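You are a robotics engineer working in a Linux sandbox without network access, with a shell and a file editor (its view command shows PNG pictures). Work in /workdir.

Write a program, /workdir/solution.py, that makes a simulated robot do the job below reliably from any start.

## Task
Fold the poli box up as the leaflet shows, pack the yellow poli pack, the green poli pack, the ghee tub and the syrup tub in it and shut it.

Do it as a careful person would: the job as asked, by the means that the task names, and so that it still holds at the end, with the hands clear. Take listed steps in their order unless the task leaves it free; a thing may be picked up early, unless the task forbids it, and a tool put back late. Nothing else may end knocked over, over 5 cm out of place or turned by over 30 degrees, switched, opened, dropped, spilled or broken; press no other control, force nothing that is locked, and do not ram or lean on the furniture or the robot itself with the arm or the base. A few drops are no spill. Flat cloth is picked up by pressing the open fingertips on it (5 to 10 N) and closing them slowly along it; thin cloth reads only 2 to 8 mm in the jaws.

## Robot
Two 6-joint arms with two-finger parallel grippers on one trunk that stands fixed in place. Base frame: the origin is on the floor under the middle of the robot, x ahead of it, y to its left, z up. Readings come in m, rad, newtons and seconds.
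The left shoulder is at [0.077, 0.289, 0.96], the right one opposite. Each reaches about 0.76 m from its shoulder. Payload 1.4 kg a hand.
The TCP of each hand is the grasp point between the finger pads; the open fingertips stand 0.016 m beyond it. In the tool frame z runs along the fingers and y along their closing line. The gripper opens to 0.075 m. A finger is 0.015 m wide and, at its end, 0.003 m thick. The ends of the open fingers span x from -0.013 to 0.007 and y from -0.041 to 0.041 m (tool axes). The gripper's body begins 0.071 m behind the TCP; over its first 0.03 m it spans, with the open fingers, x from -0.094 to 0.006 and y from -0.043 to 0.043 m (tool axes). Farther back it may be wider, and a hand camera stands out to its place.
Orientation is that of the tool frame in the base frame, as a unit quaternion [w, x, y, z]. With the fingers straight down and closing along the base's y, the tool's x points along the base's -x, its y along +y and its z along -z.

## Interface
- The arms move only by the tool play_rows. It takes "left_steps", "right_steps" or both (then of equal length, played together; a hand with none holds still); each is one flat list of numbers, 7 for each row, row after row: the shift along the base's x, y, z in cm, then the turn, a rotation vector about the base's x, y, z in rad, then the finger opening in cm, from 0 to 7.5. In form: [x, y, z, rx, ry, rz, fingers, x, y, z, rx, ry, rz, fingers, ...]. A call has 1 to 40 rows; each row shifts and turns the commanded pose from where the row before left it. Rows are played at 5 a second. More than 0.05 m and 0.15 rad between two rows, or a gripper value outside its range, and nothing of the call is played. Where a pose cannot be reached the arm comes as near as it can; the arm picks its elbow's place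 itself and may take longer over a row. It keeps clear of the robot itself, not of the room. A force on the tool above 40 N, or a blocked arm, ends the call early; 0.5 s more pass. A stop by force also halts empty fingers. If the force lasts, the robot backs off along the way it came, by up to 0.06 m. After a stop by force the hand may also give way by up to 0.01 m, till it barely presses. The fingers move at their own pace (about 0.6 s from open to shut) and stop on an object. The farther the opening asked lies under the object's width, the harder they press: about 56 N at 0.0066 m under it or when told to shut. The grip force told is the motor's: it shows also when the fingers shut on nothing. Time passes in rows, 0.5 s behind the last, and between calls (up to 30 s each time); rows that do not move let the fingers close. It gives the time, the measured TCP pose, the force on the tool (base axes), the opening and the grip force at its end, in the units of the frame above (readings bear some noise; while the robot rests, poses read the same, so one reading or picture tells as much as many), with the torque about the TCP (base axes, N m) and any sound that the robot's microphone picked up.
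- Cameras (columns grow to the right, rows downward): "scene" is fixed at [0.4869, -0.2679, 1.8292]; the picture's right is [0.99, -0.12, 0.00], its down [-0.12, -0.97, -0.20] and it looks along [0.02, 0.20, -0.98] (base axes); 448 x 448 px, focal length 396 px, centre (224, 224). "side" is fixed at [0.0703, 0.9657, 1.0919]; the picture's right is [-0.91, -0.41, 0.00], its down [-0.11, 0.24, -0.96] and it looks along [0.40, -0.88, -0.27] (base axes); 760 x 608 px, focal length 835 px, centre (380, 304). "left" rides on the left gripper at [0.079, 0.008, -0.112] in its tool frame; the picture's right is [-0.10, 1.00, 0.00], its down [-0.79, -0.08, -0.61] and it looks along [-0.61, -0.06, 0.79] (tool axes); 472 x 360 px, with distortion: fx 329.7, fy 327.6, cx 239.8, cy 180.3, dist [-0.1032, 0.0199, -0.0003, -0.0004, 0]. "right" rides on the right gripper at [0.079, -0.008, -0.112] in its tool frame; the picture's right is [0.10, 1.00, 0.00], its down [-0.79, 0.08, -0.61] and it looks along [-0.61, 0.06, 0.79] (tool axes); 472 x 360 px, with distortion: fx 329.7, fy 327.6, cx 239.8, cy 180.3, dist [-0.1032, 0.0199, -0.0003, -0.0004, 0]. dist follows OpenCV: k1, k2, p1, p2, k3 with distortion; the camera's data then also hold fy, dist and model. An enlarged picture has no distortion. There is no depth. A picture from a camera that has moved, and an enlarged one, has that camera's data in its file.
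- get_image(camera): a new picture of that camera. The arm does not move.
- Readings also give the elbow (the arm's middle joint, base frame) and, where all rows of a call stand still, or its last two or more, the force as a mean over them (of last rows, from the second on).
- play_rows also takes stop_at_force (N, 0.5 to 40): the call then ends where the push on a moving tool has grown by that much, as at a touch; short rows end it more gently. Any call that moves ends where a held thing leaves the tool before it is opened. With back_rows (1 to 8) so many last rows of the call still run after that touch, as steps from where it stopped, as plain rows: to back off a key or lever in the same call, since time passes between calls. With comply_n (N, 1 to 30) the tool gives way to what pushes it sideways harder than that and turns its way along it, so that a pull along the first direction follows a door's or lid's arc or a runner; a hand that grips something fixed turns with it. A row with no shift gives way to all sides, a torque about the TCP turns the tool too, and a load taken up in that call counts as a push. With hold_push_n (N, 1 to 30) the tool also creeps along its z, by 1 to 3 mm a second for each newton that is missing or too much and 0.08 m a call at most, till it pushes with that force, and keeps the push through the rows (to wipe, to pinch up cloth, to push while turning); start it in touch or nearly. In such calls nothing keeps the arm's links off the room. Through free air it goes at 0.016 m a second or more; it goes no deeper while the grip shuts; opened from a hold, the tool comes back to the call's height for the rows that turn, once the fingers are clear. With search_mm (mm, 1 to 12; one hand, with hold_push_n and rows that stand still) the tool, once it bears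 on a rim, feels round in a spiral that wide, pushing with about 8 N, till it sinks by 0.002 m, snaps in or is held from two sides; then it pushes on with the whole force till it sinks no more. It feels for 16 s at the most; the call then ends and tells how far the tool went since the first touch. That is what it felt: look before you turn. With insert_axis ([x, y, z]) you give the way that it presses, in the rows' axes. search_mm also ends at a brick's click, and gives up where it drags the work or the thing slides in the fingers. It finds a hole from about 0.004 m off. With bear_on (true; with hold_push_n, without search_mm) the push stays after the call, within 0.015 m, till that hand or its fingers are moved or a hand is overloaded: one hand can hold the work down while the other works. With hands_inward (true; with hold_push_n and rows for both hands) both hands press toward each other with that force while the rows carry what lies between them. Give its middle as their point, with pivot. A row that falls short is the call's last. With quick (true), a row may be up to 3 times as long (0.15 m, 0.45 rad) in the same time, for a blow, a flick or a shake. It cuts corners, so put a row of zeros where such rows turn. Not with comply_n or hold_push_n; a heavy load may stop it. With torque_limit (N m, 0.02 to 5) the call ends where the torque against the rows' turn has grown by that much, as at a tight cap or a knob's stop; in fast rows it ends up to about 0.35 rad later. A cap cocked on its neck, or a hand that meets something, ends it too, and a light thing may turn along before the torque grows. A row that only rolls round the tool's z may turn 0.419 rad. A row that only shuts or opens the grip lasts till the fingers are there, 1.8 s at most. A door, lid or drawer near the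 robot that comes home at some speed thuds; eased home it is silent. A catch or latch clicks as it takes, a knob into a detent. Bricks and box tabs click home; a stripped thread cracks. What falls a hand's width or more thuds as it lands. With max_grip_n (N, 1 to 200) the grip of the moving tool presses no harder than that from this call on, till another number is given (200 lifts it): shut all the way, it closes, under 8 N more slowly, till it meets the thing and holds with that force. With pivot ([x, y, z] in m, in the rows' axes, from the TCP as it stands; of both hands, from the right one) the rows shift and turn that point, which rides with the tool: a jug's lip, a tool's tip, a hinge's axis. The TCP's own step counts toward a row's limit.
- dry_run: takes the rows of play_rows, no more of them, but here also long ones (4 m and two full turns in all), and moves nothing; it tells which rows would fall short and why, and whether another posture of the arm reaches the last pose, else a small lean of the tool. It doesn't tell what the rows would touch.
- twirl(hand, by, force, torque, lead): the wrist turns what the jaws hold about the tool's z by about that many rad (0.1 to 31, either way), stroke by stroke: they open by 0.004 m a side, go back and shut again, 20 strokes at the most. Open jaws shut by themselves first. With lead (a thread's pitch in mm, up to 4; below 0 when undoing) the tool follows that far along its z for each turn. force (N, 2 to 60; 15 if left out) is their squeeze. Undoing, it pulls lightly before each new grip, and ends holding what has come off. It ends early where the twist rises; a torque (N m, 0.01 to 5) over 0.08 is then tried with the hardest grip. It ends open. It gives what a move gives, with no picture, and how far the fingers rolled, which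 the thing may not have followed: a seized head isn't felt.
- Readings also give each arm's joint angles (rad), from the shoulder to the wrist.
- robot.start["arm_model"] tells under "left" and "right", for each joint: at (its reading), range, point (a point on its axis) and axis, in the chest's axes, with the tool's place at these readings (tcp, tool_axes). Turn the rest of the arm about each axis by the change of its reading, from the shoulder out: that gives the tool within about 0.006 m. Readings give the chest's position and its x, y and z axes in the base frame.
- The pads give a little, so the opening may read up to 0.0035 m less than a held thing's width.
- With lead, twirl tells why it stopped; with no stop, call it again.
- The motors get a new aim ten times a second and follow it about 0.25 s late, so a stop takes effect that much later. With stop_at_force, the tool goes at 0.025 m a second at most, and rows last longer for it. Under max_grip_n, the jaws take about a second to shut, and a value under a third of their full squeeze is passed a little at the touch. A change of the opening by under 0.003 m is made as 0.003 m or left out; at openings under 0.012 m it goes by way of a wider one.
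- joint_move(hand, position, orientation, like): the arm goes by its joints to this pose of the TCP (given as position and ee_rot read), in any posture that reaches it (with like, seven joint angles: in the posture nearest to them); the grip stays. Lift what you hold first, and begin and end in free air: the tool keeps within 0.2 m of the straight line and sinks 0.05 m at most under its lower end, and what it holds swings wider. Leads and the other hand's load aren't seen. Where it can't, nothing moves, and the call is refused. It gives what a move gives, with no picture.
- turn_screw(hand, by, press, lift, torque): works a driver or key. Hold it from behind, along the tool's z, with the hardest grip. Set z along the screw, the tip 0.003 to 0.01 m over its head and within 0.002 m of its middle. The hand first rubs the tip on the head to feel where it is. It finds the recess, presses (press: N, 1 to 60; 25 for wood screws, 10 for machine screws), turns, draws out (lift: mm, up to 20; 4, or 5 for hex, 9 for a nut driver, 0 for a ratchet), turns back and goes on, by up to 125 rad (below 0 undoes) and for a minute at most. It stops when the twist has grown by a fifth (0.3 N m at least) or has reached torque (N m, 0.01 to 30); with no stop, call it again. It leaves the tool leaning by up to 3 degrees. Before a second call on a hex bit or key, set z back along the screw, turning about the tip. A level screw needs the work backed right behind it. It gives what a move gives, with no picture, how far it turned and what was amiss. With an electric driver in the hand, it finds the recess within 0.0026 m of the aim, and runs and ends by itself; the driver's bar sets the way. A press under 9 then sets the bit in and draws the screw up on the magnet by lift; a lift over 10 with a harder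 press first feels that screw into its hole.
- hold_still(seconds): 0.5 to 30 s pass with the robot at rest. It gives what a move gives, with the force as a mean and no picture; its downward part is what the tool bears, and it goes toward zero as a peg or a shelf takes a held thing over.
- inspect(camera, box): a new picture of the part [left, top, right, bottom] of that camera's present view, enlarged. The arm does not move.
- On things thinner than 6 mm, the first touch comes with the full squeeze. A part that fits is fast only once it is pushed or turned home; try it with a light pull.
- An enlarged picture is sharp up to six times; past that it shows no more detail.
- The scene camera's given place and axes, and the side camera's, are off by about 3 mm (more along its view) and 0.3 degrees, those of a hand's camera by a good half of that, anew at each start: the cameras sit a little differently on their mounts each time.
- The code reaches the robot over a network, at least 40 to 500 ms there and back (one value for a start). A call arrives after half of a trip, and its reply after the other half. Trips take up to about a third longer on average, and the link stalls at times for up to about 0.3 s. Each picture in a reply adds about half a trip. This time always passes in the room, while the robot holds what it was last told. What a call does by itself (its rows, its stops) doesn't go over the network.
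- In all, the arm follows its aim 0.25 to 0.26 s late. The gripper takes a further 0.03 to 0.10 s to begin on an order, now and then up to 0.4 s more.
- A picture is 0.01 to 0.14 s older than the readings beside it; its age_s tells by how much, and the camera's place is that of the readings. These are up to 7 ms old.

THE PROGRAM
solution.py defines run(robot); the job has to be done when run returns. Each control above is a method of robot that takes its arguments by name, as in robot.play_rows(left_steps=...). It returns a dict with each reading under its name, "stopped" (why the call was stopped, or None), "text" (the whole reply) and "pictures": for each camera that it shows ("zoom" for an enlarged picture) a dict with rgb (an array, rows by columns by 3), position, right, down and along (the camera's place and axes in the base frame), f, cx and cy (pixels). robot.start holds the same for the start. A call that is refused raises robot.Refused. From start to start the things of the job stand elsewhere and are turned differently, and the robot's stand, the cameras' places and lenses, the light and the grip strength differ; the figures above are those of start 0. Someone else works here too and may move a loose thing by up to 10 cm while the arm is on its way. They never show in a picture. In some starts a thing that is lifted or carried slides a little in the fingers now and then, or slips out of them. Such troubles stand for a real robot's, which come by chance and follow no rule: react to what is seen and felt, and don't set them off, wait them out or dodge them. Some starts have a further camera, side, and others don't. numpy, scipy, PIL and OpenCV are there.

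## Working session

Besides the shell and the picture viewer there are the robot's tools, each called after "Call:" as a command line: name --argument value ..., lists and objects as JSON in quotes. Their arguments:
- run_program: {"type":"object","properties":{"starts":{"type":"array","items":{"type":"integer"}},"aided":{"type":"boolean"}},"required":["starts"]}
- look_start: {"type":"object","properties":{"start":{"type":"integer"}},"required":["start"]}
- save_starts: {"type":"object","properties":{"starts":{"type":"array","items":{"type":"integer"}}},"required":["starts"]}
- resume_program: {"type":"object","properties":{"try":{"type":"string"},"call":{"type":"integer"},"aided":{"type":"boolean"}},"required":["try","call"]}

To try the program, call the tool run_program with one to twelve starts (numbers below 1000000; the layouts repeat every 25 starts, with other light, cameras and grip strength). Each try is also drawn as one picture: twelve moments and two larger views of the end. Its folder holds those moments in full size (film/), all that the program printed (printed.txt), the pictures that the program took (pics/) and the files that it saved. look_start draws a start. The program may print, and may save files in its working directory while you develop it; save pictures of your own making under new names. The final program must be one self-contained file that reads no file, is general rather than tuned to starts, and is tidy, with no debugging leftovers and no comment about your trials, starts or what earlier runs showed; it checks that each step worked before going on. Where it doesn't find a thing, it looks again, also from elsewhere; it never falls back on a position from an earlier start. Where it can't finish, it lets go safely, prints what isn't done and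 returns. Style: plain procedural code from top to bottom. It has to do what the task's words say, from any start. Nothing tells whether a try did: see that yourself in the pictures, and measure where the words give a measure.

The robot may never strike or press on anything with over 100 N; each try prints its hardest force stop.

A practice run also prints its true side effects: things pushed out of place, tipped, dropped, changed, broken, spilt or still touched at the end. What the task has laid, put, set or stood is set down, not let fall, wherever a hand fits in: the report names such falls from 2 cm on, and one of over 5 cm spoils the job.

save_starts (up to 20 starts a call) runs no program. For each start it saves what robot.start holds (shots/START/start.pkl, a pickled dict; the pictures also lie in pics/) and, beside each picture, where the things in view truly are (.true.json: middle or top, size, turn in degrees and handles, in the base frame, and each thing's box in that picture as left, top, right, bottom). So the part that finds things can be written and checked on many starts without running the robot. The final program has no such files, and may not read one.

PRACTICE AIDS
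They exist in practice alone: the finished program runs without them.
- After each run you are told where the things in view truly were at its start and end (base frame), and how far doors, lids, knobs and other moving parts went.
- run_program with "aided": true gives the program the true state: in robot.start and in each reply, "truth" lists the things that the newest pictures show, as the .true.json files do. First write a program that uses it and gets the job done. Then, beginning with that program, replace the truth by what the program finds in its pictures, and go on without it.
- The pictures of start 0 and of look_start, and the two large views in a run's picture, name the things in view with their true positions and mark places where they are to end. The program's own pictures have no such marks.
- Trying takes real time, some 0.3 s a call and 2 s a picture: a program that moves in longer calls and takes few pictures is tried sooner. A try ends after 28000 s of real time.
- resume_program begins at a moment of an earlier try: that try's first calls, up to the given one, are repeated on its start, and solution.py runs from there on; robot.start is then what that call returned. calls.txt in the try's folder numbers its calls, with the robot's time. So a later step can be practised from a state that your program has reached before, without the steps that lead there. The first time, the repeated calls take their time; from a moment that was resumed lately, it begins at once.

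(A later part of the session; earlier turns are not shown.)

View /workdir/tmp/a.png

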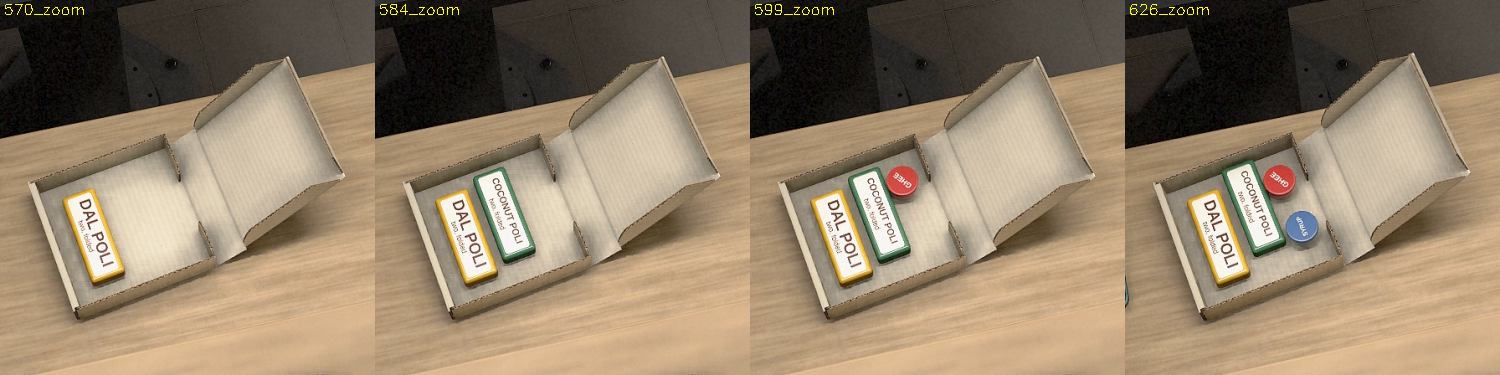

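```bash
cd /workdir; wc -l dev/*.py; cat dev/60_pack.py
```

```text
   150 dev/10_geom.py
   226 dev/20_arm.py
   253 dev/25_plan.py
   135 dev/30_see.py
   150 dev/40_cal.py
   228 dev/42_room.py
   315 dev/44_track.py
   285 dev/45_slide.py
   127 dev/50_fold.py
   108 dev/52_pry.py
   198 dev/55_fold2.py
    96 dev/57_lid.py
   158 dev/60_pack.py
   139 dev/65_shut.py
    55 dev/70_run.py
   117 dev/90_dbg.py
    41 dev/base0.py
    20 dev/kin.py
     2 dev/outline.py
  2803 total


# ---------------------------------------------------------------- packing

GRIP_HEIGHT = 10.0  # of the fingertips above the bottom of what they hold
TILTS = (-25, -14, 0, 14, 28)


def pick_options(name, hands=HANDS):
    half, options = GOODS[name][0], []
    for tilt in TILTS:
        for yaw, sway in [(y, s) for y in (0, 180) for s in (-9, 0, 9)] if half is PACK else [(y, 0) for y in range(0, 360, 30)]:
            axes = turn(EZ, yaw) @ turn(EX, sway) @ turn(EY, tilt) @ DOWN
            grip = on_thing(S["goods"][name], EZ * GRIP_HEIGHT, axes, 2 * half[1] + 20)
            options += [(abs(tilt) / 4 + abs(sway), hand, [raised(grip, 95), grip], tilt) for hand in hands]
    return options


def goal(name, quarter):
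    """Where a thing is to lie, with the rows in the box turned by so many right angles. The front stays free for the flap."""
    return np.r_[to_world(turn(EZ, 90 * quarter) @ [*GOODS[name][1], CARD] + EY * 9), S["box"][3] + quarter * np.pi / 2]


def place_options(name, quarters, hands=HANDS, tilts=TILTS):
    half, options = GOODS[name][0], []
    for tilt in tilts:
        for quarter in quarters:
            for yaw in (0, 180) if half is PACK else (90, 270):
                axes = turn(EZ, yaw) @ turn(EY, max(tilt, -18)) @ DOWN
                grip = on_thing(goal(name, quarter), EZ * GRIP_HEIGHT, axes, 2 * half[1] + 7)
                options += [(0, hand, [raised(grip, 95), grip], (tilt, quarter)) for hand in hands]
    return options


def others(name):
    return [solid(pose, GOODS[k][0]) for k, pose in S["goods"].items() if k != name]


def pack_plan(name):
    """The merit of the best way to take a thing and lay it in the box, and the two options."""
    picks, places = rank(pick_options(name), panels() + others(name), enough=10), rank(place_options(name, S["quarters"]), panels(), enough=4)
    pairs = [(a[0] + b[0], a[1], b[1]) for a in picks for b in places if a[1][1] == b[1][1] and a[1][3] == b[1][3][0]]
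    return max(pairs, key=lambda pair: pair[0], default=(-np.inf, None, None))


def bring_together(names):
    """Slide the box and the tray to where one hand can take the things of these names from the one to the other."""
    def picking(trays, hand):
        merits = np.array([rough_merits(pick_options(k, [hand]), S["tray"], trays, [], others(k), 10) if carrier(k) == "tray"
                           else np.zeros(len(trays)) for k in names])
        return merits[0] + np.maximum(merits[1:], -12).sum(0) / 2

    boxes, box_ways, box_route = ways("box")
    boxes, box_ways = np.vstack([S["box"], boxes[::3]]), np.r_[0, box_ways[::3] + 0.15]
    trays, tray_ways, _ = ways("tray", np.full(PLAN[3:], 900.0), -np.inf)
    some = (np.arange(len(trays)) % 3 == 0) | (tray_ways < 0.1)
    index = tuple(np.round((trays - S["tray"])[:, [0, 1, 3]] / GRID[[0, 1, 3]]).astype(int).T + 30)
    low, c, s = shape_of("box"), np.cos(trays[:, 3]), np.sin(trays[:, 3])
    found = [(-np.inf, None, None)]
    for hand in HANDS:
        placing = np.max([np.min([rough_merits(place_options(k, [quarter], [hand], (-14, 0)), S["box"], boxes, [], panels(), 4)
                                  for k in names], 0) for quarter in S["quarters"]], 0) * 2 - 15 * box_ways
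        for pose in S["fruitless"][hand]:
            placing -= 12 * np.exp(-(np.linalg.norm((boxes - pose) * WAY, axis=1) / 0.1) ** 2)
        taking = np.full(len(trays), -np.inf)
        taking[some] = picking(trays[some], hand) - 15 * tray_ways[some]
        for k in spread(boxes, placing, 250):
            if placing[k] + taking.max() + 5 > found[0][0] - 4:
                x, y, _ = np.moveaxis(to_world(low[low[:, 2] < 45], boxes[k])[:, None] - trays[:, :3], -1, 0) / MM
                gaps = np.maximum(np.abs(x * c + y * s) - TRAY[0], np.abs(y * c - x * s) - TRAY[1]).min(0)
                free = np.zeros((61, 61, 61), bool)
                free[index], free[29:32, 29:32, 29:32] = gaps > 12, True
                labels = ndimage.label(free, np.ones((3, 3, 3)))[0]
                total = placing[k] + taking + np.minimum(gaps, 40) / 8 - 40 * (labels[index] != labels[30, 30, 30])
                found = sorted(found + [(total.max(), boxes[k], hand)], key=lambda entry: -entry[0])[:8]
    for merit, pose, hand in found:
        if np.isfinite(merit) and (path := box_route(pose)) is not None:
            break
    else:
        raise Setback("no hand can reach both the box and the " + names[0])
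    slide("box", path)
    trays, lengths, route = ways("tray")
    start, best, merits = S["tray"], (pack_plan(names[0])[0], [S["tray"]]), picking(trays, hand) - 15 * lengths
    for k in spread(trays, merits, 25):
        shift("tray", trays[k])
        merit = pack_plan(names[0])[0]
        shift("tray", start)
        if merit > best[0] + 2 and (path := route(trays[k])) is not None:
            best = merit, path
        if best[0] > 2:
            break
    if best[0] == -np.inf:
        S["fruitless"][hand].append(S["box"])
    slide("tray", best[1])


def pack_one(name, pick, place):
    hand, start = pick[1], S["goods"][name]

    def held():
        return abs(gap(hand) - 2 * GOODS[name][0][1]) < 6

    def lay(above, grip):
        travel(hand, shut(above), 100, carrying=True)
        move(hand, shut(grip), step=6, carrying=True)
        play({hand: [grip] * 3}, max_grip_n=200)

    travel(hand, pick[2][0])
    if not measure(name, corrected(hand_picture(hand)), 0.016, 8):
        raise Setback("the " + name + " is not where it was")
    above, grip = (carried(pose, start, S["goods"][name]) for pose in pick[2])
    move(hand, above, grip, step=8)
    play({hand: [shut(grip)] * 7}, max_grip_n=12)
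    if held():
        move(hand, shut(above), step=10, carrying=True)
    if not held():
        raise Setback("the " + name + " is not in the hand")
    try:
        lay(*place[2])
    except Setback:
        if held():
            lay(above, grip)
        else:
            S["goods"][name] = np.r_[S["aim"][hand][0][:2], S["goods"][name][2:]]
        raise
    S["goods"][name], S["quarters"] = goal(name, place[3][1]), [place[3][1]]
    move(hand, place[2][0], step=8)
    park(hand)


def in_place(name):
    off = S["goods"][name] - goal(name, S["quarters"][0])
    return np.linalg.norm(off[:2]) < 0.016 and (GOODS[name][0] is TUB or abs(np.sin(off[3])) < 0.2)


def pack_goods():
    for name in GOODS:
        for _ in range(6):
            pick = place = None
            try:
                look_at("tray")
                look_at(name)
                if pack_plan(name)[0] < 0:
                    bring_together([k for k in GOODS if k not in S["packed"]])
                    look_at(name)
                _, pick, place = pack_plan(name)
                if pick:
                    pack_one(name, pick, place)
            except Setback as reason:
                blame(pick, place)
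                recover(reason)
            look_at("box")
            look_at(name)
            if in_place(name):
                break
        if carrier(name) != "box":
            raise Trouble("the " + name + " is not packed")
        S["packed"].append(name)
```

```bash
cd /workdir; cat dev/70_run.py; cat dev/65_shut.py
```

```text
# ---------------------------------------------------------------- the job

def survey():
    """Find the blank, the tray, the goods and what else is on the table, and calibrate the arms and cameras."""
    first = camera_of(S["robot"].start["pictures"]["scene"])
    cams = [dict(first, hidden=robot_mask(first))]
    S["flat edges"], S["edges"] = flat_edges(), box_edges()
    retract()
    for _ in range(4):
        S["scene"] = scene_picture()
        cams.append(S["scene"])
        S["box"] = find_blank(corrected(S["scene"]), TABLE)[0]
        read_room(cams)
        try:
            if calibrate(scene_picture(surroundings("box", 0.01))):
                break
        except Setback as reason:
            print("setback:", reason)
            let_go()
        cams = []
    else:
        raise Trouble("the flat blank cannot be measured")
    inward, along_table = np.r_[S["inward"], 0], np.r_[cross(EZ, S["inward"]), 0]
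    past_tray = look_over(S["tray"] + 0.2 * along_table * np.sign((S["tray"] - S["box"]) @ along_table), (0.36, 0.5), 3)
    read_room([corrected(cam) for cam in cams], past_tray, look_over(S["box"] + 0.26 * inward, (0.45, 0.55), 3))
    look_at("tray")
    S["home"] = S["tray"]
    cam = corrected(scene_picture(surroundings("tray", 0.01)))
    for name in GOODS:
        S["goods"][name] = S["tray"] + [0, 0, 0.004, 0]
        if not measure(name, cam, 0.13, 90):
            look_at(name)


STEPS = {"look round": survey, "fold up the sides": fold_sides, "fold in the ears": fold_ears, "lock the front wall": fold_front,
         "fold the lid": fold_lid, "pack the goods": pack_goods, "shut the box": shut_box}


def run(robot):
    begin(robot)
    left = list(STEPS)
    try:
        while left:
            STEPS[left[0]]()
            left.pop(0)
    except (Trouble, Setback, robot.Refused) as reason:
        print("Stopped, as", reason, "- not done:", ", ".join(left))
    try:
        let_go()
        if "home" in S:
            tray_home()
    except (Trouble, Setback, robot.Refused) as reason:
        print("Not tidied up:", reason)


# ---------------------------------------------------------------- shutting

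def shut_stroke(flip, lean, side):
    """The open fingers straddle the lid's end: the rear one draws the lid down, the front one tucks the flap in."""
    rest = S["angles"]["back wall"] + S["angles"]["lid"]

    def pose(total, length, pitch, down, tuck=0.0, opening=75, off=0.0):
        point, normal = on_lid(0, length, lid_state(total))
        axes = turn(EX, pitch) @ turn(EY, side) @ facing(EY, flip)
        tip = point - normal * (off + 1.5)
        held, front = tool(tip, axes, opening, (0, flip * (opening + 3) / 2, TIP), normal * down), tip - opening * flip * axes[:, 1]
        return (*held[:3], held[3] + exerting(held, front, tuck * unit(on_lid(0, 0, lid_state(total))[0] - front))[3])

    draw, low = [], np.clip(rest, 161, 166)
    for total in np.linspace(rest, max(rest, low - 4), 8):
        pitch = np.interp(total, (60, 157), (lean, -3))
        overhang = np.radians(max(0.0, pitch + 90 - total))
        draw.append(pose(total, np.interp(total, (110, 157), (183 - 30 * np.cos(overhang), 150)), pitch, 0.5, off=30 * np.sin(overhang)))
    spare = on_panel("lid flap", (0, 367.5, 0))[1] - to_box(draw[0][0] + draw[0][1][:, 2] * TIP * MM)[1] + 37.5
    # the lid's angle, the rear tip's place on it, the tool's pitch to it, the pushes on lid and flap, the opening
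    steps = [(low - 2, 146, 16, 1, 0, 75), (low, 134, 12, 1, 0, 75), (low, 136, 15, 1, 1, 64), (low, 131, 19, 1, 3, 64),
             (low, 125, 21, 1.5, 6, 64), (low, 119, 21, 2, 8, 64), (low, 113, 20, 2.5, 10, 64), (166, 113, 20, 2.5, 10, 64),
             (172, 113, 20, 2.5, 9, 64), (172, 116, 19, 2, 3, 75), (172, 122, 16, 2, 0, 75), (173, 124, 5, 3, 0, 75),
             (176, 124, 0, 7, 0, 75), (180, 124, -4, 9, 0, 75)]
    tuck = [pose(total, length, pitch + total - 180, *more) for total, length, pitch, *more in steps]
    return [displaced(draw[0], box_axes()[:, 1] * spare / 2 * MM)] + draw, tuck


def backing_options():
    options = []
    for x in (-12, 0, 12):
        for lean in (0, 8, 16):
            for side in (-25, 0, 25):
                for roll in (-30, 0, 30, 150, 180, 210):
                    axes = turn(EX, -lean) @ turn(EY, side) @ turn(EZ, roll) @ DOWN
                    pose = tool((x, 103, 38), axes, 0, force=-EY * 10)
                    options += [(max(0, lean - 8) + abs(side) / 8 + abs(x) / 6 + (roll % 180 > 0), hand, [pose], (0, 1, 3)) for hand in HANDS]
    return options


def shut_job():
    works = []
    for flip in (-1, 1):
        for lean in (-12, 0, 15):
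            for side in (-20, -10, 0, 10, 20):
                draw, tuck = strokes = shut_stroke(flip, lean, side)
                keys = [draw[0], draw[3], draw[5], tuck[1], tuck[6], tuck[8], tuck[-1]]
                works += [(max(lean, 0) / 3 + abs(side) / 2, hand, keys, strokes) for hand in HANDS]
    rest = S["angles"]["back wall"] + S["angles"]["lid"]
    return works, [], backing_options, [], *[lid_state(a) for a in np.linspace(rest, 180, 5)]


def righting(hand, pose):
    """The added load that would bring a hand to the height over the lid and to the pitch of a pose."""
    (p, R), J = true_pose(hand), jacobian(hand, joints(hand))
    ways = np.array([[*box_axes() @ turn(EX, -15) @ EZ, 0, 0, 0], [0, 0, 0, *box_axes()[:, 0]]])
    give = J.T / STIFFNESS @ J + np.diag([4e-4] * 3 + [0.01] * 3)
    return ways.T @ np.linalg.solve(ways @ give @ ways.T, ways @ np.r_[pose[0] - p, rotvec(pose[1] @ R.T)])


def tuck_flap(hand, tuck, backing, last_try):
    """Go through the tuck step by step, and each time make up for what the hand is off. Tells whether the lid has gone down."""
    more = NO_LOAD
    for k, pose in enumerate(tuck):
        path = line(S["aim"][hand], (*pose[:3], pose[3] + more), 5, 3)
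        held = line(S["aim"][other(hand)], loaded(backing, -pose[3][:3] * [1, 1, 0]), rows=len(path))
        play({hand: path, other(hand): held}, max_grip_n=200)
        ahead = (true_pose(hand)[0] - pose[0] - true_pose(other(hand))[0] + backing[0]) @ box_axes()[:, 1]
        if k < 8 and not last_try and not -0.016 < ahead < 0.03:
            return False
        more = more + 0.7 * righting(hand, pose) if k < 8 else more * 0.6
        more /= max(1, np.linalg.norm(more[:3]) / 8, np.linalg.norm(more[3:]) / 1.2)
    return (true_pose(hand)[0] - tuck[-1][0])[2] < 0.01


def shut_lid(hand, strokes, hold):
    draw, tuck = strokes
    backing, rest = (*hold[2][0][:3], NO_LOAD), dict(S["angles"])
    behind = displaced(backing, box_axes()[:, 1] * 0.02)
    travel(hand, draw[0], 200, "box")
    move(hand, *draw[1:], step=10)
    S["angles"].update(lid_state(160))
    travel(other(hand), behind, 110)
    S["angles"] = rest
    move(other(hand), backing, step=5)
    S["utmost"].clear()
    for tries in range(4):
        if tuck_flap(hand, tuck, backing, tries == 3):
            break
        move(other(hand), backing)
        shift = box_axes()[:, 1] * ((true_pose(other(hand))[0] - backing[0]) @ box_axes()[:, 1])
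        backing, *tuck = (displaced(pose, shift) for pose in (backing, *tuck))
    move(hand, (*tuck[-1][:3], NO_LOAD), raised(tuck[-1], 110), step=6)
    move(other(hand), backing, behind, step=5)


def flush_job():
    """One fingertip presses the lid down till the other one comes to rest on the front wall."""
    works = []
    for flip in (-1, 1):
        for lean in (-35, -18, 0, 18, 35):
            axes = turn(EY, lean) @ facing(EY, flip)
            poses = [tool((0, -78, z + abs(lean) / 12), axes, 28, force=-EZ * force) for z, force in ((100, 0), (52, 2), (51, 14))]
            works += [(abs(lean) / 3, hand, poses, poses) for hand in HANDS]
    return works, []


def shut_box():
    for _ in range(6):
        ajar = 180 - S["angles"]["back wall"] - S["angles"]["lid"]
        if ajar < 3:
            return
        attempt(*((flush_job, press_down) if ajar < 8 else (shut_job, shut_lid)), {"back wall": 88.0, "lid": 93.0, "lid flap": 87.0}, 44)
    raise Trouble("the lid does not stay shut")


def tray_home():
    """Put the tray back where it stood. If there is no way, slide the box off the lane; failing that, go part of the way."""
    for margin in range(25, 146, 20):
        home = S["home"] + [0, 0, 0, 2 * np.pi * round((S["tray"] - S["home"])[3] / (2 * np.pi))]
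        if np.linalg.norm((S["tray"] - home) * WAY) < (0.018 if margin < 100 else 0.035):
            return
        try:
            trays, _, route = ways("tray")
            off = np.linalg.norm((trays - home) * WAY, axis=1)
            if off.min() < 0.025 and (path := route(home)) is not None:
                slide("tray", path)
                continue
            boxes, lengths, box_route = ways("box")
            lane = distances(fill([footprint(S["tray"] + (home - S["tray"]) * s, TRAY) for s in np.linspace(0, 1, 9)]))
            path = best_route(boxes, np.minimum(lane[cells(placed(shape_of("box"), boxes))].min(1), margin) - 30 * lengths, box_route)
            slide(*(("box", path) if path is not None and len(path) > 1 else ("tray", best_route(trays, -off, route))))
        except Setback as reason:
            recover(reason)
            look_at("box")
    if np.linalg.norm((S["tray"] - home) * WAY) > 0.04:
        raise Trouble("the tray is not back in its place")
```

```bash
cd /workdir; cat dev/44_track.py; grep -n "GOODS\b\|^PACK\|^TUB\|^TRAY\|^CARD" dev/[1-4]*.py | head -20
```

```text
# ---------------------------------------------------------------- following the box, the tray and the goods

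SWEEPS = {"back wall": (0, 93, 1.2), "lid": (-6, 99, 1.5), "lid flap": (-27, 100, 3), **dict.fromkeys(FRONT, (0, 97, 3))}


def tints(cam, blur=0.8):
    """The logarithms of a picture's red, green and blue, less those of the card; what is hidden has none."""
    rgb = ndimage.gaussian_filter(cam["rgb"].astype(np.float32), (blur, blur, 0))
    rgb[cam["hidden"]] = np.nan
    return np.moveaxis(np.log((rgb + 8) / (np.float32(S["paper"][cam.get("hand", "scene")]) + 8)), -1, 0)


def fluting(cam):
    """How much (0 to 1) each pixel looks like an edge that is cut across the flutes: it is dotted, and changes every way."""
    grey = np.log(cam["rgb"][..., :2].mean(-1, dtype=np.float32) / np.float32(S["paper"][cam.get("hand", "scene")][1]) + 0.12)
    size = max(1.0, 1.3 * MM * cam["f"] / np.linalg.norm(cam["position"] - S["box"][:3]))
    gx, gy = (ndimage.gaussian_filter(grey, 0.6 * size, order) * size for order in ((0, 1), (1, 0)))
    xx, yy, xy = (ndimage.gaussian_filter(g, 1.3 * size) for g in (gx * gx, gy * gy, gx * gy))
    half = np.hypot((xx - yy) / 2, xy)
    dots = np.sqrt(np.abs((xx + yy) / 2 - half)) - 0.12 * np.sqrt((xx + yy) / 2 + half)
    dots = np.maximum(dots - ndimage.gaussian_filter(dots, 5 * size), 0)
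    return dots / (dots + 0.012)


def edge_image(cam, blur):
    """Measures in which the card's edges stand out: its paleness, its hue, which shade does not change, and its fluting."""
    red, _, blue = tints(cam, blur)
    return np.dstack([np.maximum(1.6 * blue - 0.6 * red, -1.5), 2 * np.minimum(blue - red, 0), fluting(cam)])


def probe(image, cam, points):
    """A picture's values at points in the room."""
    uv = project(cam, points).astype(np.float32).reshape(-1, points.shape[-2], 2)
    return cv2.remap(image, uv, None, cv2.INTER_LINEAR, borderValue=[np.nan] * 4).reshape(points.shape[:-1] + image.shape[2:])


def search(score, pose, reach, spin, size):
    """The pose within a reach (m) and a spin (degrees) that scores best, and its score. The thing is so many m across."""
    for step in (0.004, 0.002, 0.001, 0.0005):
        n, m = int(reach / step), int(np.radians(spin) * size / step / 2)
        poses = pose + np.mgrid[-n:n + 1, -n:n + 1, 0:1, -m:m + 1].reshape(4, -1).T * [step, step, 0, 2 * step / size]
        scores = np.concatenate([score(part) for part in np.array_split(poses, len(poses) // 2000 + 1)])
        pose, reach, spin = poses[scores.argmax()], 1.1 * step, np.degrees(2.2 * step / size) * (spin > 0)
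    return pose, scores.max()


def screened(points, eye, solids):
    """Whether solids stand between points and an eye."""
    hidden, rays = np.zeros(len(points), bool), eye - points
    for A, b in solids:
        room, rate = b - points @ A.T, rays @ A.T + 1e-12
        first, last = np.where(rate < 0, room / rate, 0.005).max(1), np.where(rate > 0, room / rate, 1).min(1)
        hidden |= np.maximum(first, 0.005) < last
    return hidden


def box_edges():
    """Points on the panels' outlines and their normals, and the numbers of their panels and of those beyond (-1: none)."""
    edges = []
    for own, (name, (parent, _, _, outline)) in enumerate(PANELS.items()):
        points, normals = along_outline(outline, 4)
        beyond = np.full(len(points), -1)
        for k, (neighbour, (its_parent, _, _, its_outline)) in enumerate(PANELS.items()):
            if neighbour == parent or its_parent == name:
                beyond[within(its_outline, points + normals)] = k
        edges.append((np.c_[points, 0 * beyond + CARD / 2], np.c_[normals, 0 * beyond], 0 * beyond + own, beyond))
    return [np.concatenate(column) for column in zip(*edges)]


def edge_frames(angles):
    """The edge points in the box frame, the ways out of their panels, and the normals of their inner faces and of those beyond."""
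    (points, normals, own, beyond), (R, t) = S["edges"], map(np.array, zip(*panel_frames(angles).values()))
    return (R[own] @ points[..., None])[..., 0] + t[own], (R[own] @ normals[..., None])[..., 0], R[own, :, 2], R[beyond, :, 2]


def wall_closed(angles):
    return sum(angles[name] for name in FRONT) > 245


def edge_probes(angles, cam, width):
    """Which edge points show, the way across them in the picture, for each two pale points and a dark one, and which are fluted.

    A cut edge that faces the camera is a dark line. A face is paler than the room beyond it, and than a face that looks up less.
    """
    points, out, face, next_face = edge_frames(angles)
    view = to_box(cam["position"]) - points
    view /= np.linalg.norm(view, axis=1)[:, None]
    across = cross(cross(face, out), view)
    across *= (np.sign((across * out).sum(1)) / np.linalg.norm(across, axis=1))[:, None]
    cut, facing_eye = S["edges"][3] < 0, (face * view).sum(1)
    up = np.sign(facing_eye) * face[:, 2] > 0.3
    ridge = ~cut & (facing_eye < 0) & ((face * next_face).sum(1) < 0.85) & (up | ((next_face * view).sum(1) > 0))
    dark = cut & ((out * view).sum(1) > 0.45)
    pale = ~dark & (np.abs(facing_eye) > 0.2) & (cut | ridge) & (up | (points[:, 2] > 60))
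    points = points + (face * np.sign(facing_eye)[:, None] + out * ridge[:, None]) * (pale * CARD / 2)[:, None]
    buried = np.isin(S["edges"][2], [list(PANELS).index(name) for name in EARS[:2]]) & wall_closed(angles)
    frames, shown = panel_frames(angles), np.flatnonzero((dark | pale) & ~buried)
    solids = [SHELF, *S["room"].values(), *others(None), *(slab(name, frames) for name in PANELS)]
    shown = shown[~screened(to_world(points[shown]), cam["position"], solids)]
    offsets = np.where(dark[shown, None], [-1.5 - width, 1.5 + width, 0], [-width, -width, width])
    fluted = dark & (np.abs(S["edges"][1][:, 0]) > 0.8) & ((out * view).sum(1) > 0.7)
    return shown, across[shown], points[shown] + offsets.T[..., None] * across[shown], fluted[shown]


def contrast(image, cam, probes, fluted):
    """How clearly (0 to 1) edges show at probes; less than 0 where there is none, and 0 where they are hidden."""
    values = probe(image, cam, probes)
    one, two, dark = np.moveaxis(values + np.roll(values, 1, -2), -3, 0) / 2  # neighbours even out the flutes
    step = np.maximum((one + two) / 2 - dark, 0)[..., :2].sum(-1) / 1.5
    step /= step + 0.15
    return np.nan_to_num(np.where(fluted, 0.3 * step + 1.3 * dark[..., 2] - 0.45, step - 0.25))


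def agreement(image, cam, angles, width):
    """How well the box's edges agree with a picture, point by point; edges that fall together count once."""
    _, _, probes, fluted = edge_probes(angles, cam, width)
    middles = to_world(probes.mean(0))
    seen = project(cam, middles) * np.linalg.norm(cam["position"] - S["box"][:3]) / cam["f"] / MM
    return contrast(image, cam, to_world(probes), fluted) / np.exp(-squares(seen, seen) / 9).sum(1)


def fit_box(cam, image, doubts):
    """Adjust the box's pose and the angles that are in doubt till its edges fall on those in a picture."""
    names, prior = list(doubts), np.diag(np.array([50, 50, 20, *doubts.values()]) ** -2.0)
    total = np.zeros(len(prior))
    for width in (5, 4, 3, 2):
        shown, across, probes, fluted = edge_probes(S["angles"], cam, 1.2)
        offsets = np.arange(-width, width + 0.1, 0.4)
        scores = contrast(image, cam, to_world(probes + offsets[:, None, None, None] * across), fluted)
        peak, points = scores.argmax(0), edge_frames(S["angles"])[0][shown]
        found = (scores.max(0) > 0.12) & (peak > 0) & (peak < len(offsets) - 1)
        shifts = [EX, EY, np.cross(EZ, points) * np.radians(1)]
        shifts += [edge_frames({**S["angles"], name: S["angles"][name] + 1})[0][shown] - points for name in names]
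        J, step = np.stack([(shift * across).sum(1) for shift in shifts], 1), np.zeros(len(prior))
        for _ in range(5):
            weight = 0.3 * found / (1 + ((offsets[peak] - J @ step) / (width / 3)) ** 2)
            step = np.linalg.solve(J.T @ (J * weight[:, None]) + prior, J.T @ (weight * offsets[peak]) - prior @ total)
        total += step
        S["box"] = np.r_[to_world([*step[:2], 0]), S["box"][3] + np.radians(step[2])]
        for name, change in zip(names, step[3:]):
            S["angles"][name] = min(S["angles"][name] + change, S["utmost"].get(name, 180.0))
    scores = agreement(image, cam, S["angles"], 1.2)
    return (scores > 0.06).sum() / max(80, (scores != 0).sum())


def borne_by(names):
    """These panels and all that hang on them."""
    names = list(names)
    for name, panel in PANELS.items():
        if panel[0] in names and name not in names:
            names.append(name)
    return names


def track_box(cam, expected, reach, spin):
    """Find the box near where it was, and the angles of the panels that were to change. Tells what share of its edges shows."""
    sharp, soft = edge_image(cam, 0.7), edge_image(cam, 1.3)
    before, loose = dict(S["angles"]), borne_by(expected)

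    def fit(angles):
        return 1.35 * agreement(soft, cam, angles, 2.0).sum()

    def find_pose(reach, spin, skip):
        shown, _, probes, fluted = edge_probes(S["angles"], cam, 2.5)
        kept = np.flatnonzero(~np.isin(np.array(list(PANELS))[S["edges"][2][shown]], skip))
        kept = kept[np.arange(len(kept)) % max(4, len(kept) // 40) < 4]

        def score(poses):
            return contrast(soft, cam, placed(probes[:, kept].reshape(-1, 3), poses).reshape(len(poses), 3, -1, 3), fluted[kept]).sum(1)

        if len(kept) > 20:
            S["box"] = search(score, S["box"], reach, spin, 0.35)[0]

    def choices(name):
        low, high, step = SWEEPS.get(name, (-78 * (name in EARS), 112, 3))
        angles = np.arange(low, min(high, S["utmost"].get(name, high)), step)
        return [{}] + [{name: a} for a in angles if name in expected or abs(a - S["angles"][name]) < 14]

    def settle(states):
        S["angles"] = max(({**S["angles"], **state} for state in states), key=lambda angles: fit(angles) - sum(
            abs(a - S["angles"][name]) / (30 if name in expected else 5) for name, a in angles.items()))

    S["angles"].update(expected)
    find_pose(reach, spin, loose)
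    settle({k: before[k] + (v - before[k]) * s for k, v in expected.items()} for s in np.linspace(1, 0, 25))
    if "lid" in expected:
        settle({**a, **b} for a in choices("back wall")[::5] for b in choices("lid")[::4])
    if "lid flap" in expected:
        settle({**a, **b} for a in choices("back wall") for b in choices("lid flap") if abs(a.get("back wall", 0) - S["angles"]["back wall"]) < 14)
    raised = [name for name in PANELS if name in expected or abs(before[name]) > 10]
    for names in (raised, expected):
        for name in names:
            settle(choices(name))
    find_pose(0.008, 2, [])
    locked = dict.fromkeys([*FRONT, *EARS[:2]], 90.0) if wall_closed(S["angles"]) else {}
    S["angles"].update(locked)
    return fit_box(cam, sharp, {name: 10 if name in expected else 3 for name in raised if name not in locked})


def hue_of(name, cam):
    """How much (0 to 1) each pixel has the colour of the tray or of one of the goods."""
    r, g, b = tints(cam)
    hue = {"tray": (g - r - 0.05) / 0.3, "yellow poli pack": (np.minimum(r, g) - b - 0.45) / 0.5,
           "green poli pack": (g - np.maximum(r, b) - 0.05) / 0.35, "ghee tub": (r + b - 2 * g + 0.1 + np.minimum(r - g, 0)) / 0.7,
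           "syrup tub": (b - g - np.maximum(r - g, 0) - 0.05) / 0.4}[name]
    return np.clip(hue, 0, 1), b


def locate(name, cam, pose, reach, spin):
    """The pose of the tray or of one of the goods, and how well (0 to 1) it shows there."""
    hue, blue = hue_of(name, cam)
    half = TRAY if name == "tray" else GOODS[name][0]
    if half is TUB:
        normals = np.array([turn(EZ, a)[:2, 0] for a in range(0, 360, 12)])
        points = normals * half[0]
    else:
        corners = np.array([(1, 1), (-1, 1), (-1, -1), (1, -1)]) * (half[:2] - LABEL * (half is PACK))
        points, normals = along_outline(corners, half[0] / 7)
    beyond = (normals @ in_frame(pose, cam["position"])[:2] < 0) | (half is PACK)

    def gains(poses, width):
        rings = np.vstack([np.c_[points + normals * off, np.where(beyond, 2 * half[2], 3)] for off in (-width, width)])
        world = placed(rings, poses).reshape(len(poses), 2, -1, 3)
        inner, outer = np.moveaxis(probe(hue, cam, world), 1, 0)
        if half is PACK:  # a white label in a coloured border
            return np.clip(-np.diff(probe(blue, cam, world), axis=1)[:, 0] / 1.2, -0.2, 1) * (0.15 + 0.85 * outer)
        return inner - outer

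    def score(poses):
        return sum(np.nan_to_num(gains(poses, width), nan=0.1).sum(1) for width in widths)

    widths = (2.2, 4, 7) if half is TRAY else (2.2,)
    pose = search(score, pose, reach, spin * (half is not TUB), 2 * half[0] * MM)[0]
    gain = gains(pose[None], widths[-1])
    return pose, np.nansum(gain) / max(np.isfinite(gain).sum(), 0.6 * len(points))


def surroundings(name, margin, expected={}):
    """Points that enclose a thing, with a margin (m)."""
    if name == "box":
        points = to_world(swept([{}, expected]))
    else:
        points = footprint(place_of(name), TRAY if name == "tray" else GOODS[name][0])
    return np.vstack([points + (x, y, 0) for x in (-margin, margin) for y in (-margin, margin)])


def place_of(name):
    return S["goods"][name] if name in GOODS else S[name]


def views(name, expected):
    """Pictures to look for a thing in, each with the reach and spin of the search: first close, then wide, then from the hands."""
    yield corrected(scene_picture(surroundings(name, 0.02, expected))), 0.028, 10
    yield corrected(scene_picture(surroundings(name, 0.13, expected))), 0.14, 90 if name in GOODS else 36
    for hand in HANDS:
        for pose in viewpoints(hand, place_of(name), (0.27, 0.4), 2, 0.3):
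            travel(hand, pose, 130)
            cam = corrected(hand_picture(hand))
            park(hand)
            yield cam, 0.12, 90 if name in GOODS else 36
    yield corrected(scene_picture(surroundings(name, 0.25, expected))), 0.2 + 0.1 * (name in GOODS), 180 if name == "box" else 90


def measure(name, cam, reach, spin, expected={}):
    """Take note of where a picture shows a thing. Tells whether it does."""
    start, angles = place_of(name), dict(S["angles"])
    if name == "box":
        quality = track_box(cam, expected, reach, spin) - 0.3
        pose, S["box"] = S["box"], start
    else:
        pose, quality = locate(name, cam, start, reach, spin)
        quality -= 0.43 * (name == "tray")
    if quality < 0.27:
        S["angles"] = angles
    elif name in GOODS:
        S["goods"][name] = pose
    else:
        shift(name, pose)
    return quality >= 0.27


def look_at(name, expected={}):
    """Measure anew where a thing is; of the box, also how the panels stand that were expected to change."""
    start, before = place_of(name), dict(S["angles"])
    for cam, reach, spin in views(name, expected):
        if measure(name, cam, reach, spin, expected):
            if reach > 0.1 or np.linalg.norm((place_of(name) - start) * WAY) > 0.024:
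                found, S["angles"] = S["angles"], before
                if not measure(name, *next(views(name, expected)), expected):
                    S["angles"] = found
            return
    raise Trouble("the " + name + " is not to be seen")


def recover(reason):
    """After a setback, get the hands clear and see whether the tray has moved."""
    print("setback:", reason)
    let_go()
    look_at("tray")


def make_sure(name):
    """With a hand over it, see that nobody has moved the box or the tray."""
    cam = corrected(scene_picture(surroundings(name, 0.02)))
    if name == "box":
        scores = agreement(edge_image(cam, 1.3), cam, S["angles"], 2.5)
        gone = (scores < 0).sum() > 30 + (scores > 0).sum()
    else:
        near = locate(name, cam, S[name], 0.008, 2)[1]
        gone = near < 0.7 and locate(name, cam, S[name], 0.11, 20)[1] > max(0.4, near + 0.2)
    S["alarms"] = (S["alarms"] + 1) * gone
    if S["alarms"] == 1:
        raise Setback("the " + name + " has been moved")
dev/10_geom.py:54:CARD = 3.0
dev/42_room.py:6:PACK, TUB, TRAY = np.array([62.5, 23, 13]), np.array([21, 21, 15.5]), np.array([130, 100, 6])  # half sizes, mm
dev/42_room.py:9:GOODS = {"yellow poli pack": (PACK, (0, -50)), "green poli pack": (PACK, (0, 4)),
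dev/42_room.py:203:    outlines = [footprint(pose, GOODS[k][0]) for k, pose in S["goods"].items() if carrier(k) == "table"]
dev/44_track.py:214:    half = TRAY if name == "tray" else GOODS[name][0]
dev/44_track.py:245:        points = footprint(place_of(name), TRAY if name == "tray" else GOODS[name][0])
dev/44_track.py:250:    return S["goods"][name] if name in GOODS else S[name]
dev/44_track.py:256:    yield corrected(scene_picture(surroundings(name, 0.13, expected))), 0.14, 90 if name in GOODS else 36
dev/44_track.py:262:            yield cam, 0.12, 90 if name in GOODS else 36
dev/44_track.py:263:    yield corrected(scene_picture(surroundings(name, 0.25, expected))), 0.2 + 0.1 * (name in GOODS), 180 if name == "box" else 90
dev/44_track.py:277:    elif name in GOODS:
dev/45_slide.py:122:        riding = [solid(pose, GOODS[k][0]) for k, pose in S["goods"].items() if carrier(k) == "tray"]
```

```bash
cd /workdir; cat dev/10_geom.py
```

```text
import re

import cv2
import numpy as np
from scipy import ndimage, sparse
from scipy.sparse.csgraph import dijkstra
from scipy.spatial.transform import Rotation

MM = 0.001
HANDS = ("left", "right")
EX, EY, EZ = np.eye(3)
TABLE = 0.74
DOWN = np.diag([-1.0, 1.0, -1.0])
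S = {}  # all that is known of the robot and the room


class Trouble(Exception):
    """The job cannot go on."""


class Setback(Exception):
    """A step has gone wrong, and may be tried again."""


# ---------------------------------------------------------------- geometry

def unit(v):
    return np.asarray(v, float) / np.linalg.norm(v)


def rot(v):
    return cv2.Rodrigues(np.asarray(v, float))[0]


def turn(axis, degrees):
    return rot(np.asarray(axis, float) * (degrees * np.pi / 180))


def cross(a, b):
    return a[..., [1, 2, 0]] * b[..., [2, 0, 1]] - a[..., [2, 0, 1]] * b[..., [1, 2, 0]]


def rotvec(R):
    return Rotation.from_matrix(R).as_rotvec()


def from_quat(q):
    return Rotation.from_quat([q[1], q[2], q[3], q[0]]).as_matrix()


# ---------------------------------------------------------------- the blank
# Box frame: X across, Y from the front wall to the lid, Z up from the table; lengths in mm.

CARD = 3.0


def mirrored(points):
    return [(-x, y) for x, y in points[::-1]]


def both_halves(points):
    return points + mirrored(points)


SIDE = [(91.5, -94), (139.6, -94), (139.6, 94), (91.5, 94)]
FRONT_EAR = [(94.8, -93.3), (94.8, -153), (127.5, -153), (137.7, -133), (137.7, -93.3)]
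BACK_EAR = [(137.7, 93.3), (137.7, 128.5), (127.5, 148.3), (94.8, 148.3), (94.8, 93.3)]
WING = [(87, 151), (95, 153), (103, 158.5), (111, 167), (119, 179.5), (127, 195), (127, 305.4), (87, 321)]
# name: parent, point on the crease, axis of folding, outline (anticlockwise)
PANELS = {
    "base": (None, (0, 96.5), -EX, both_halves([(91.5, -96.5), (91.5, 96.5)])),
    "left side": ("base", (-91.5, 0), EY, mirrored(SIDE)),
    "right side": ("base", (91.5, 0), -EY, SIDE),
    "left front ear": ("left side", (0, -93.3), -EX, mirrored(FRONT_EAR)),
    "right front ear": ("right side", (0, -93.3), -EX, FRONT_EAR),
    "left back ear": ("left side", (0, 93.3), EX, mirrored(BACK_EAR)),
    "right back ear": ("right side", (0, 93.3), EX, BACK_EAR),
    "front wall": ("base", (0, -96.5), -EX, both_halves([(92.9, -144.5), (92.9, -96.5)])),
    "wall top": ("front wall", (0, -144.5), -EX, both_halves([(88.6, -151.5), (89, -144.5)])),
    "inner wall": ("wall top", (0, -151.5), -EX, both_halves(
        [(32.5, -198), (34, -201), (66, -201), (67.5, -198), (85.8, -198), (88.6, -151.5)])),
    "back wall": ("base", (0, 96.5), EX, both_halves([(91.5, 96.5), (91.5, 144.6)])),
    "lid": ("back wall", (0, 144.6), EX, both_halves([(87, 144.6), (87, 327.6)])),
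    "left lid wing": ("lid", (-87, 0), EY, mirrored(WING)),
    "right lid wing": ("lid", (87, 0), -EY, WING),
    "lid flap": ("lid", (0, 327.6), EX, both_halves([(82, 327.6), (70.6, 367.5)])),
}
SIDES, WINGS = ("left side", "right side"), ("left lid wing", "right lid wing")
EARS = [name for name in PANELS if name.endswith("ear")]
FRONT, BACK = ("front wall", "wall top", "inner wall"), ("back wall", "lid")
SLOTS = [[(x - 18.5, -92.7), (x - 18.5, -88), (x + 18.5, -88), (x + 18.5, -92.7)] for x in (-50.5, 50.5)]


def panel_frames(angles):
    """For each panel (R, t), which takes its points from the flat blank to the folded box."""
    frames = {}
    for name, (parent, point, axis, _) in PANELS.items():
        R, t = frames.get(parent, (np.eye(3), np.zeros(3)))
        M, p = turn(axis, angles[name]), np.array([*point, CARD / 2])
        p[1] *= -1 if name == "base" and angles[name] < 0 else 1  # the base tips over its back crease or its front one
        frames[name] = (R @ M, R @ (p - M @ p) + t)
    return frames


def to_world(points, box=None):
    x, y, z, yaw = S["box"] if box is None else box
    return np.asarray(points, float) * MM @ rot(EZ * yaw).T + [x, y, z]


def to_box(points):
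    return (np.asarray(points, float) - S["box"][:3]) @ box_axes() / MM


def box_axes():
    return rot(EZ * S["box"][3])


def along_outline(outline, step):
    """Points along a polygon and the outward normals there."""
    points, normals = [], []
    outline = np.array(outline, float)
    for a, b in zip(outline, np.roll(outline, -1, 0)):
        length = np.linalg.norm(b - a)
        if length > 6:
            n = max(1, int(length / step))
            points += [a + (b - a) * (k + 0.5) / n for k in range(n)]
            normals += [np.array([b[1] - a[1], a[0] - b[0]]) / length] * n
    return np.array(points), np.array(normals)


def within(outline, points):
    shape = np.array(outline, np.float32)
    return np.array([cv2.pointPolygonTest(shape, (float(x), float(y)), False) >= 0 for x, y in points])


def flat_edges():
    """Points and normals along the cut edges of the flat blank."""
    points, normals = [], []
    for _, _, _, outline in PANELS.values():
        p, n = along_outline(outline, 4)
        free = ~np.any([within(panel[3], p + n) for panel in PANELS.values()], 0)
        points.append(p[free])
        normals.append(n[free])
    for slot in SLOTS:
        p, n = along_outline(slot, 2)
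        points.append(p)
        normals.append(n)
    points, normals = np.vstack(points), np.vstack(normals)
    return np.c_[points, np.full(len(points), CARD)], np.c_[normals, np.zeros(len(points))]
```

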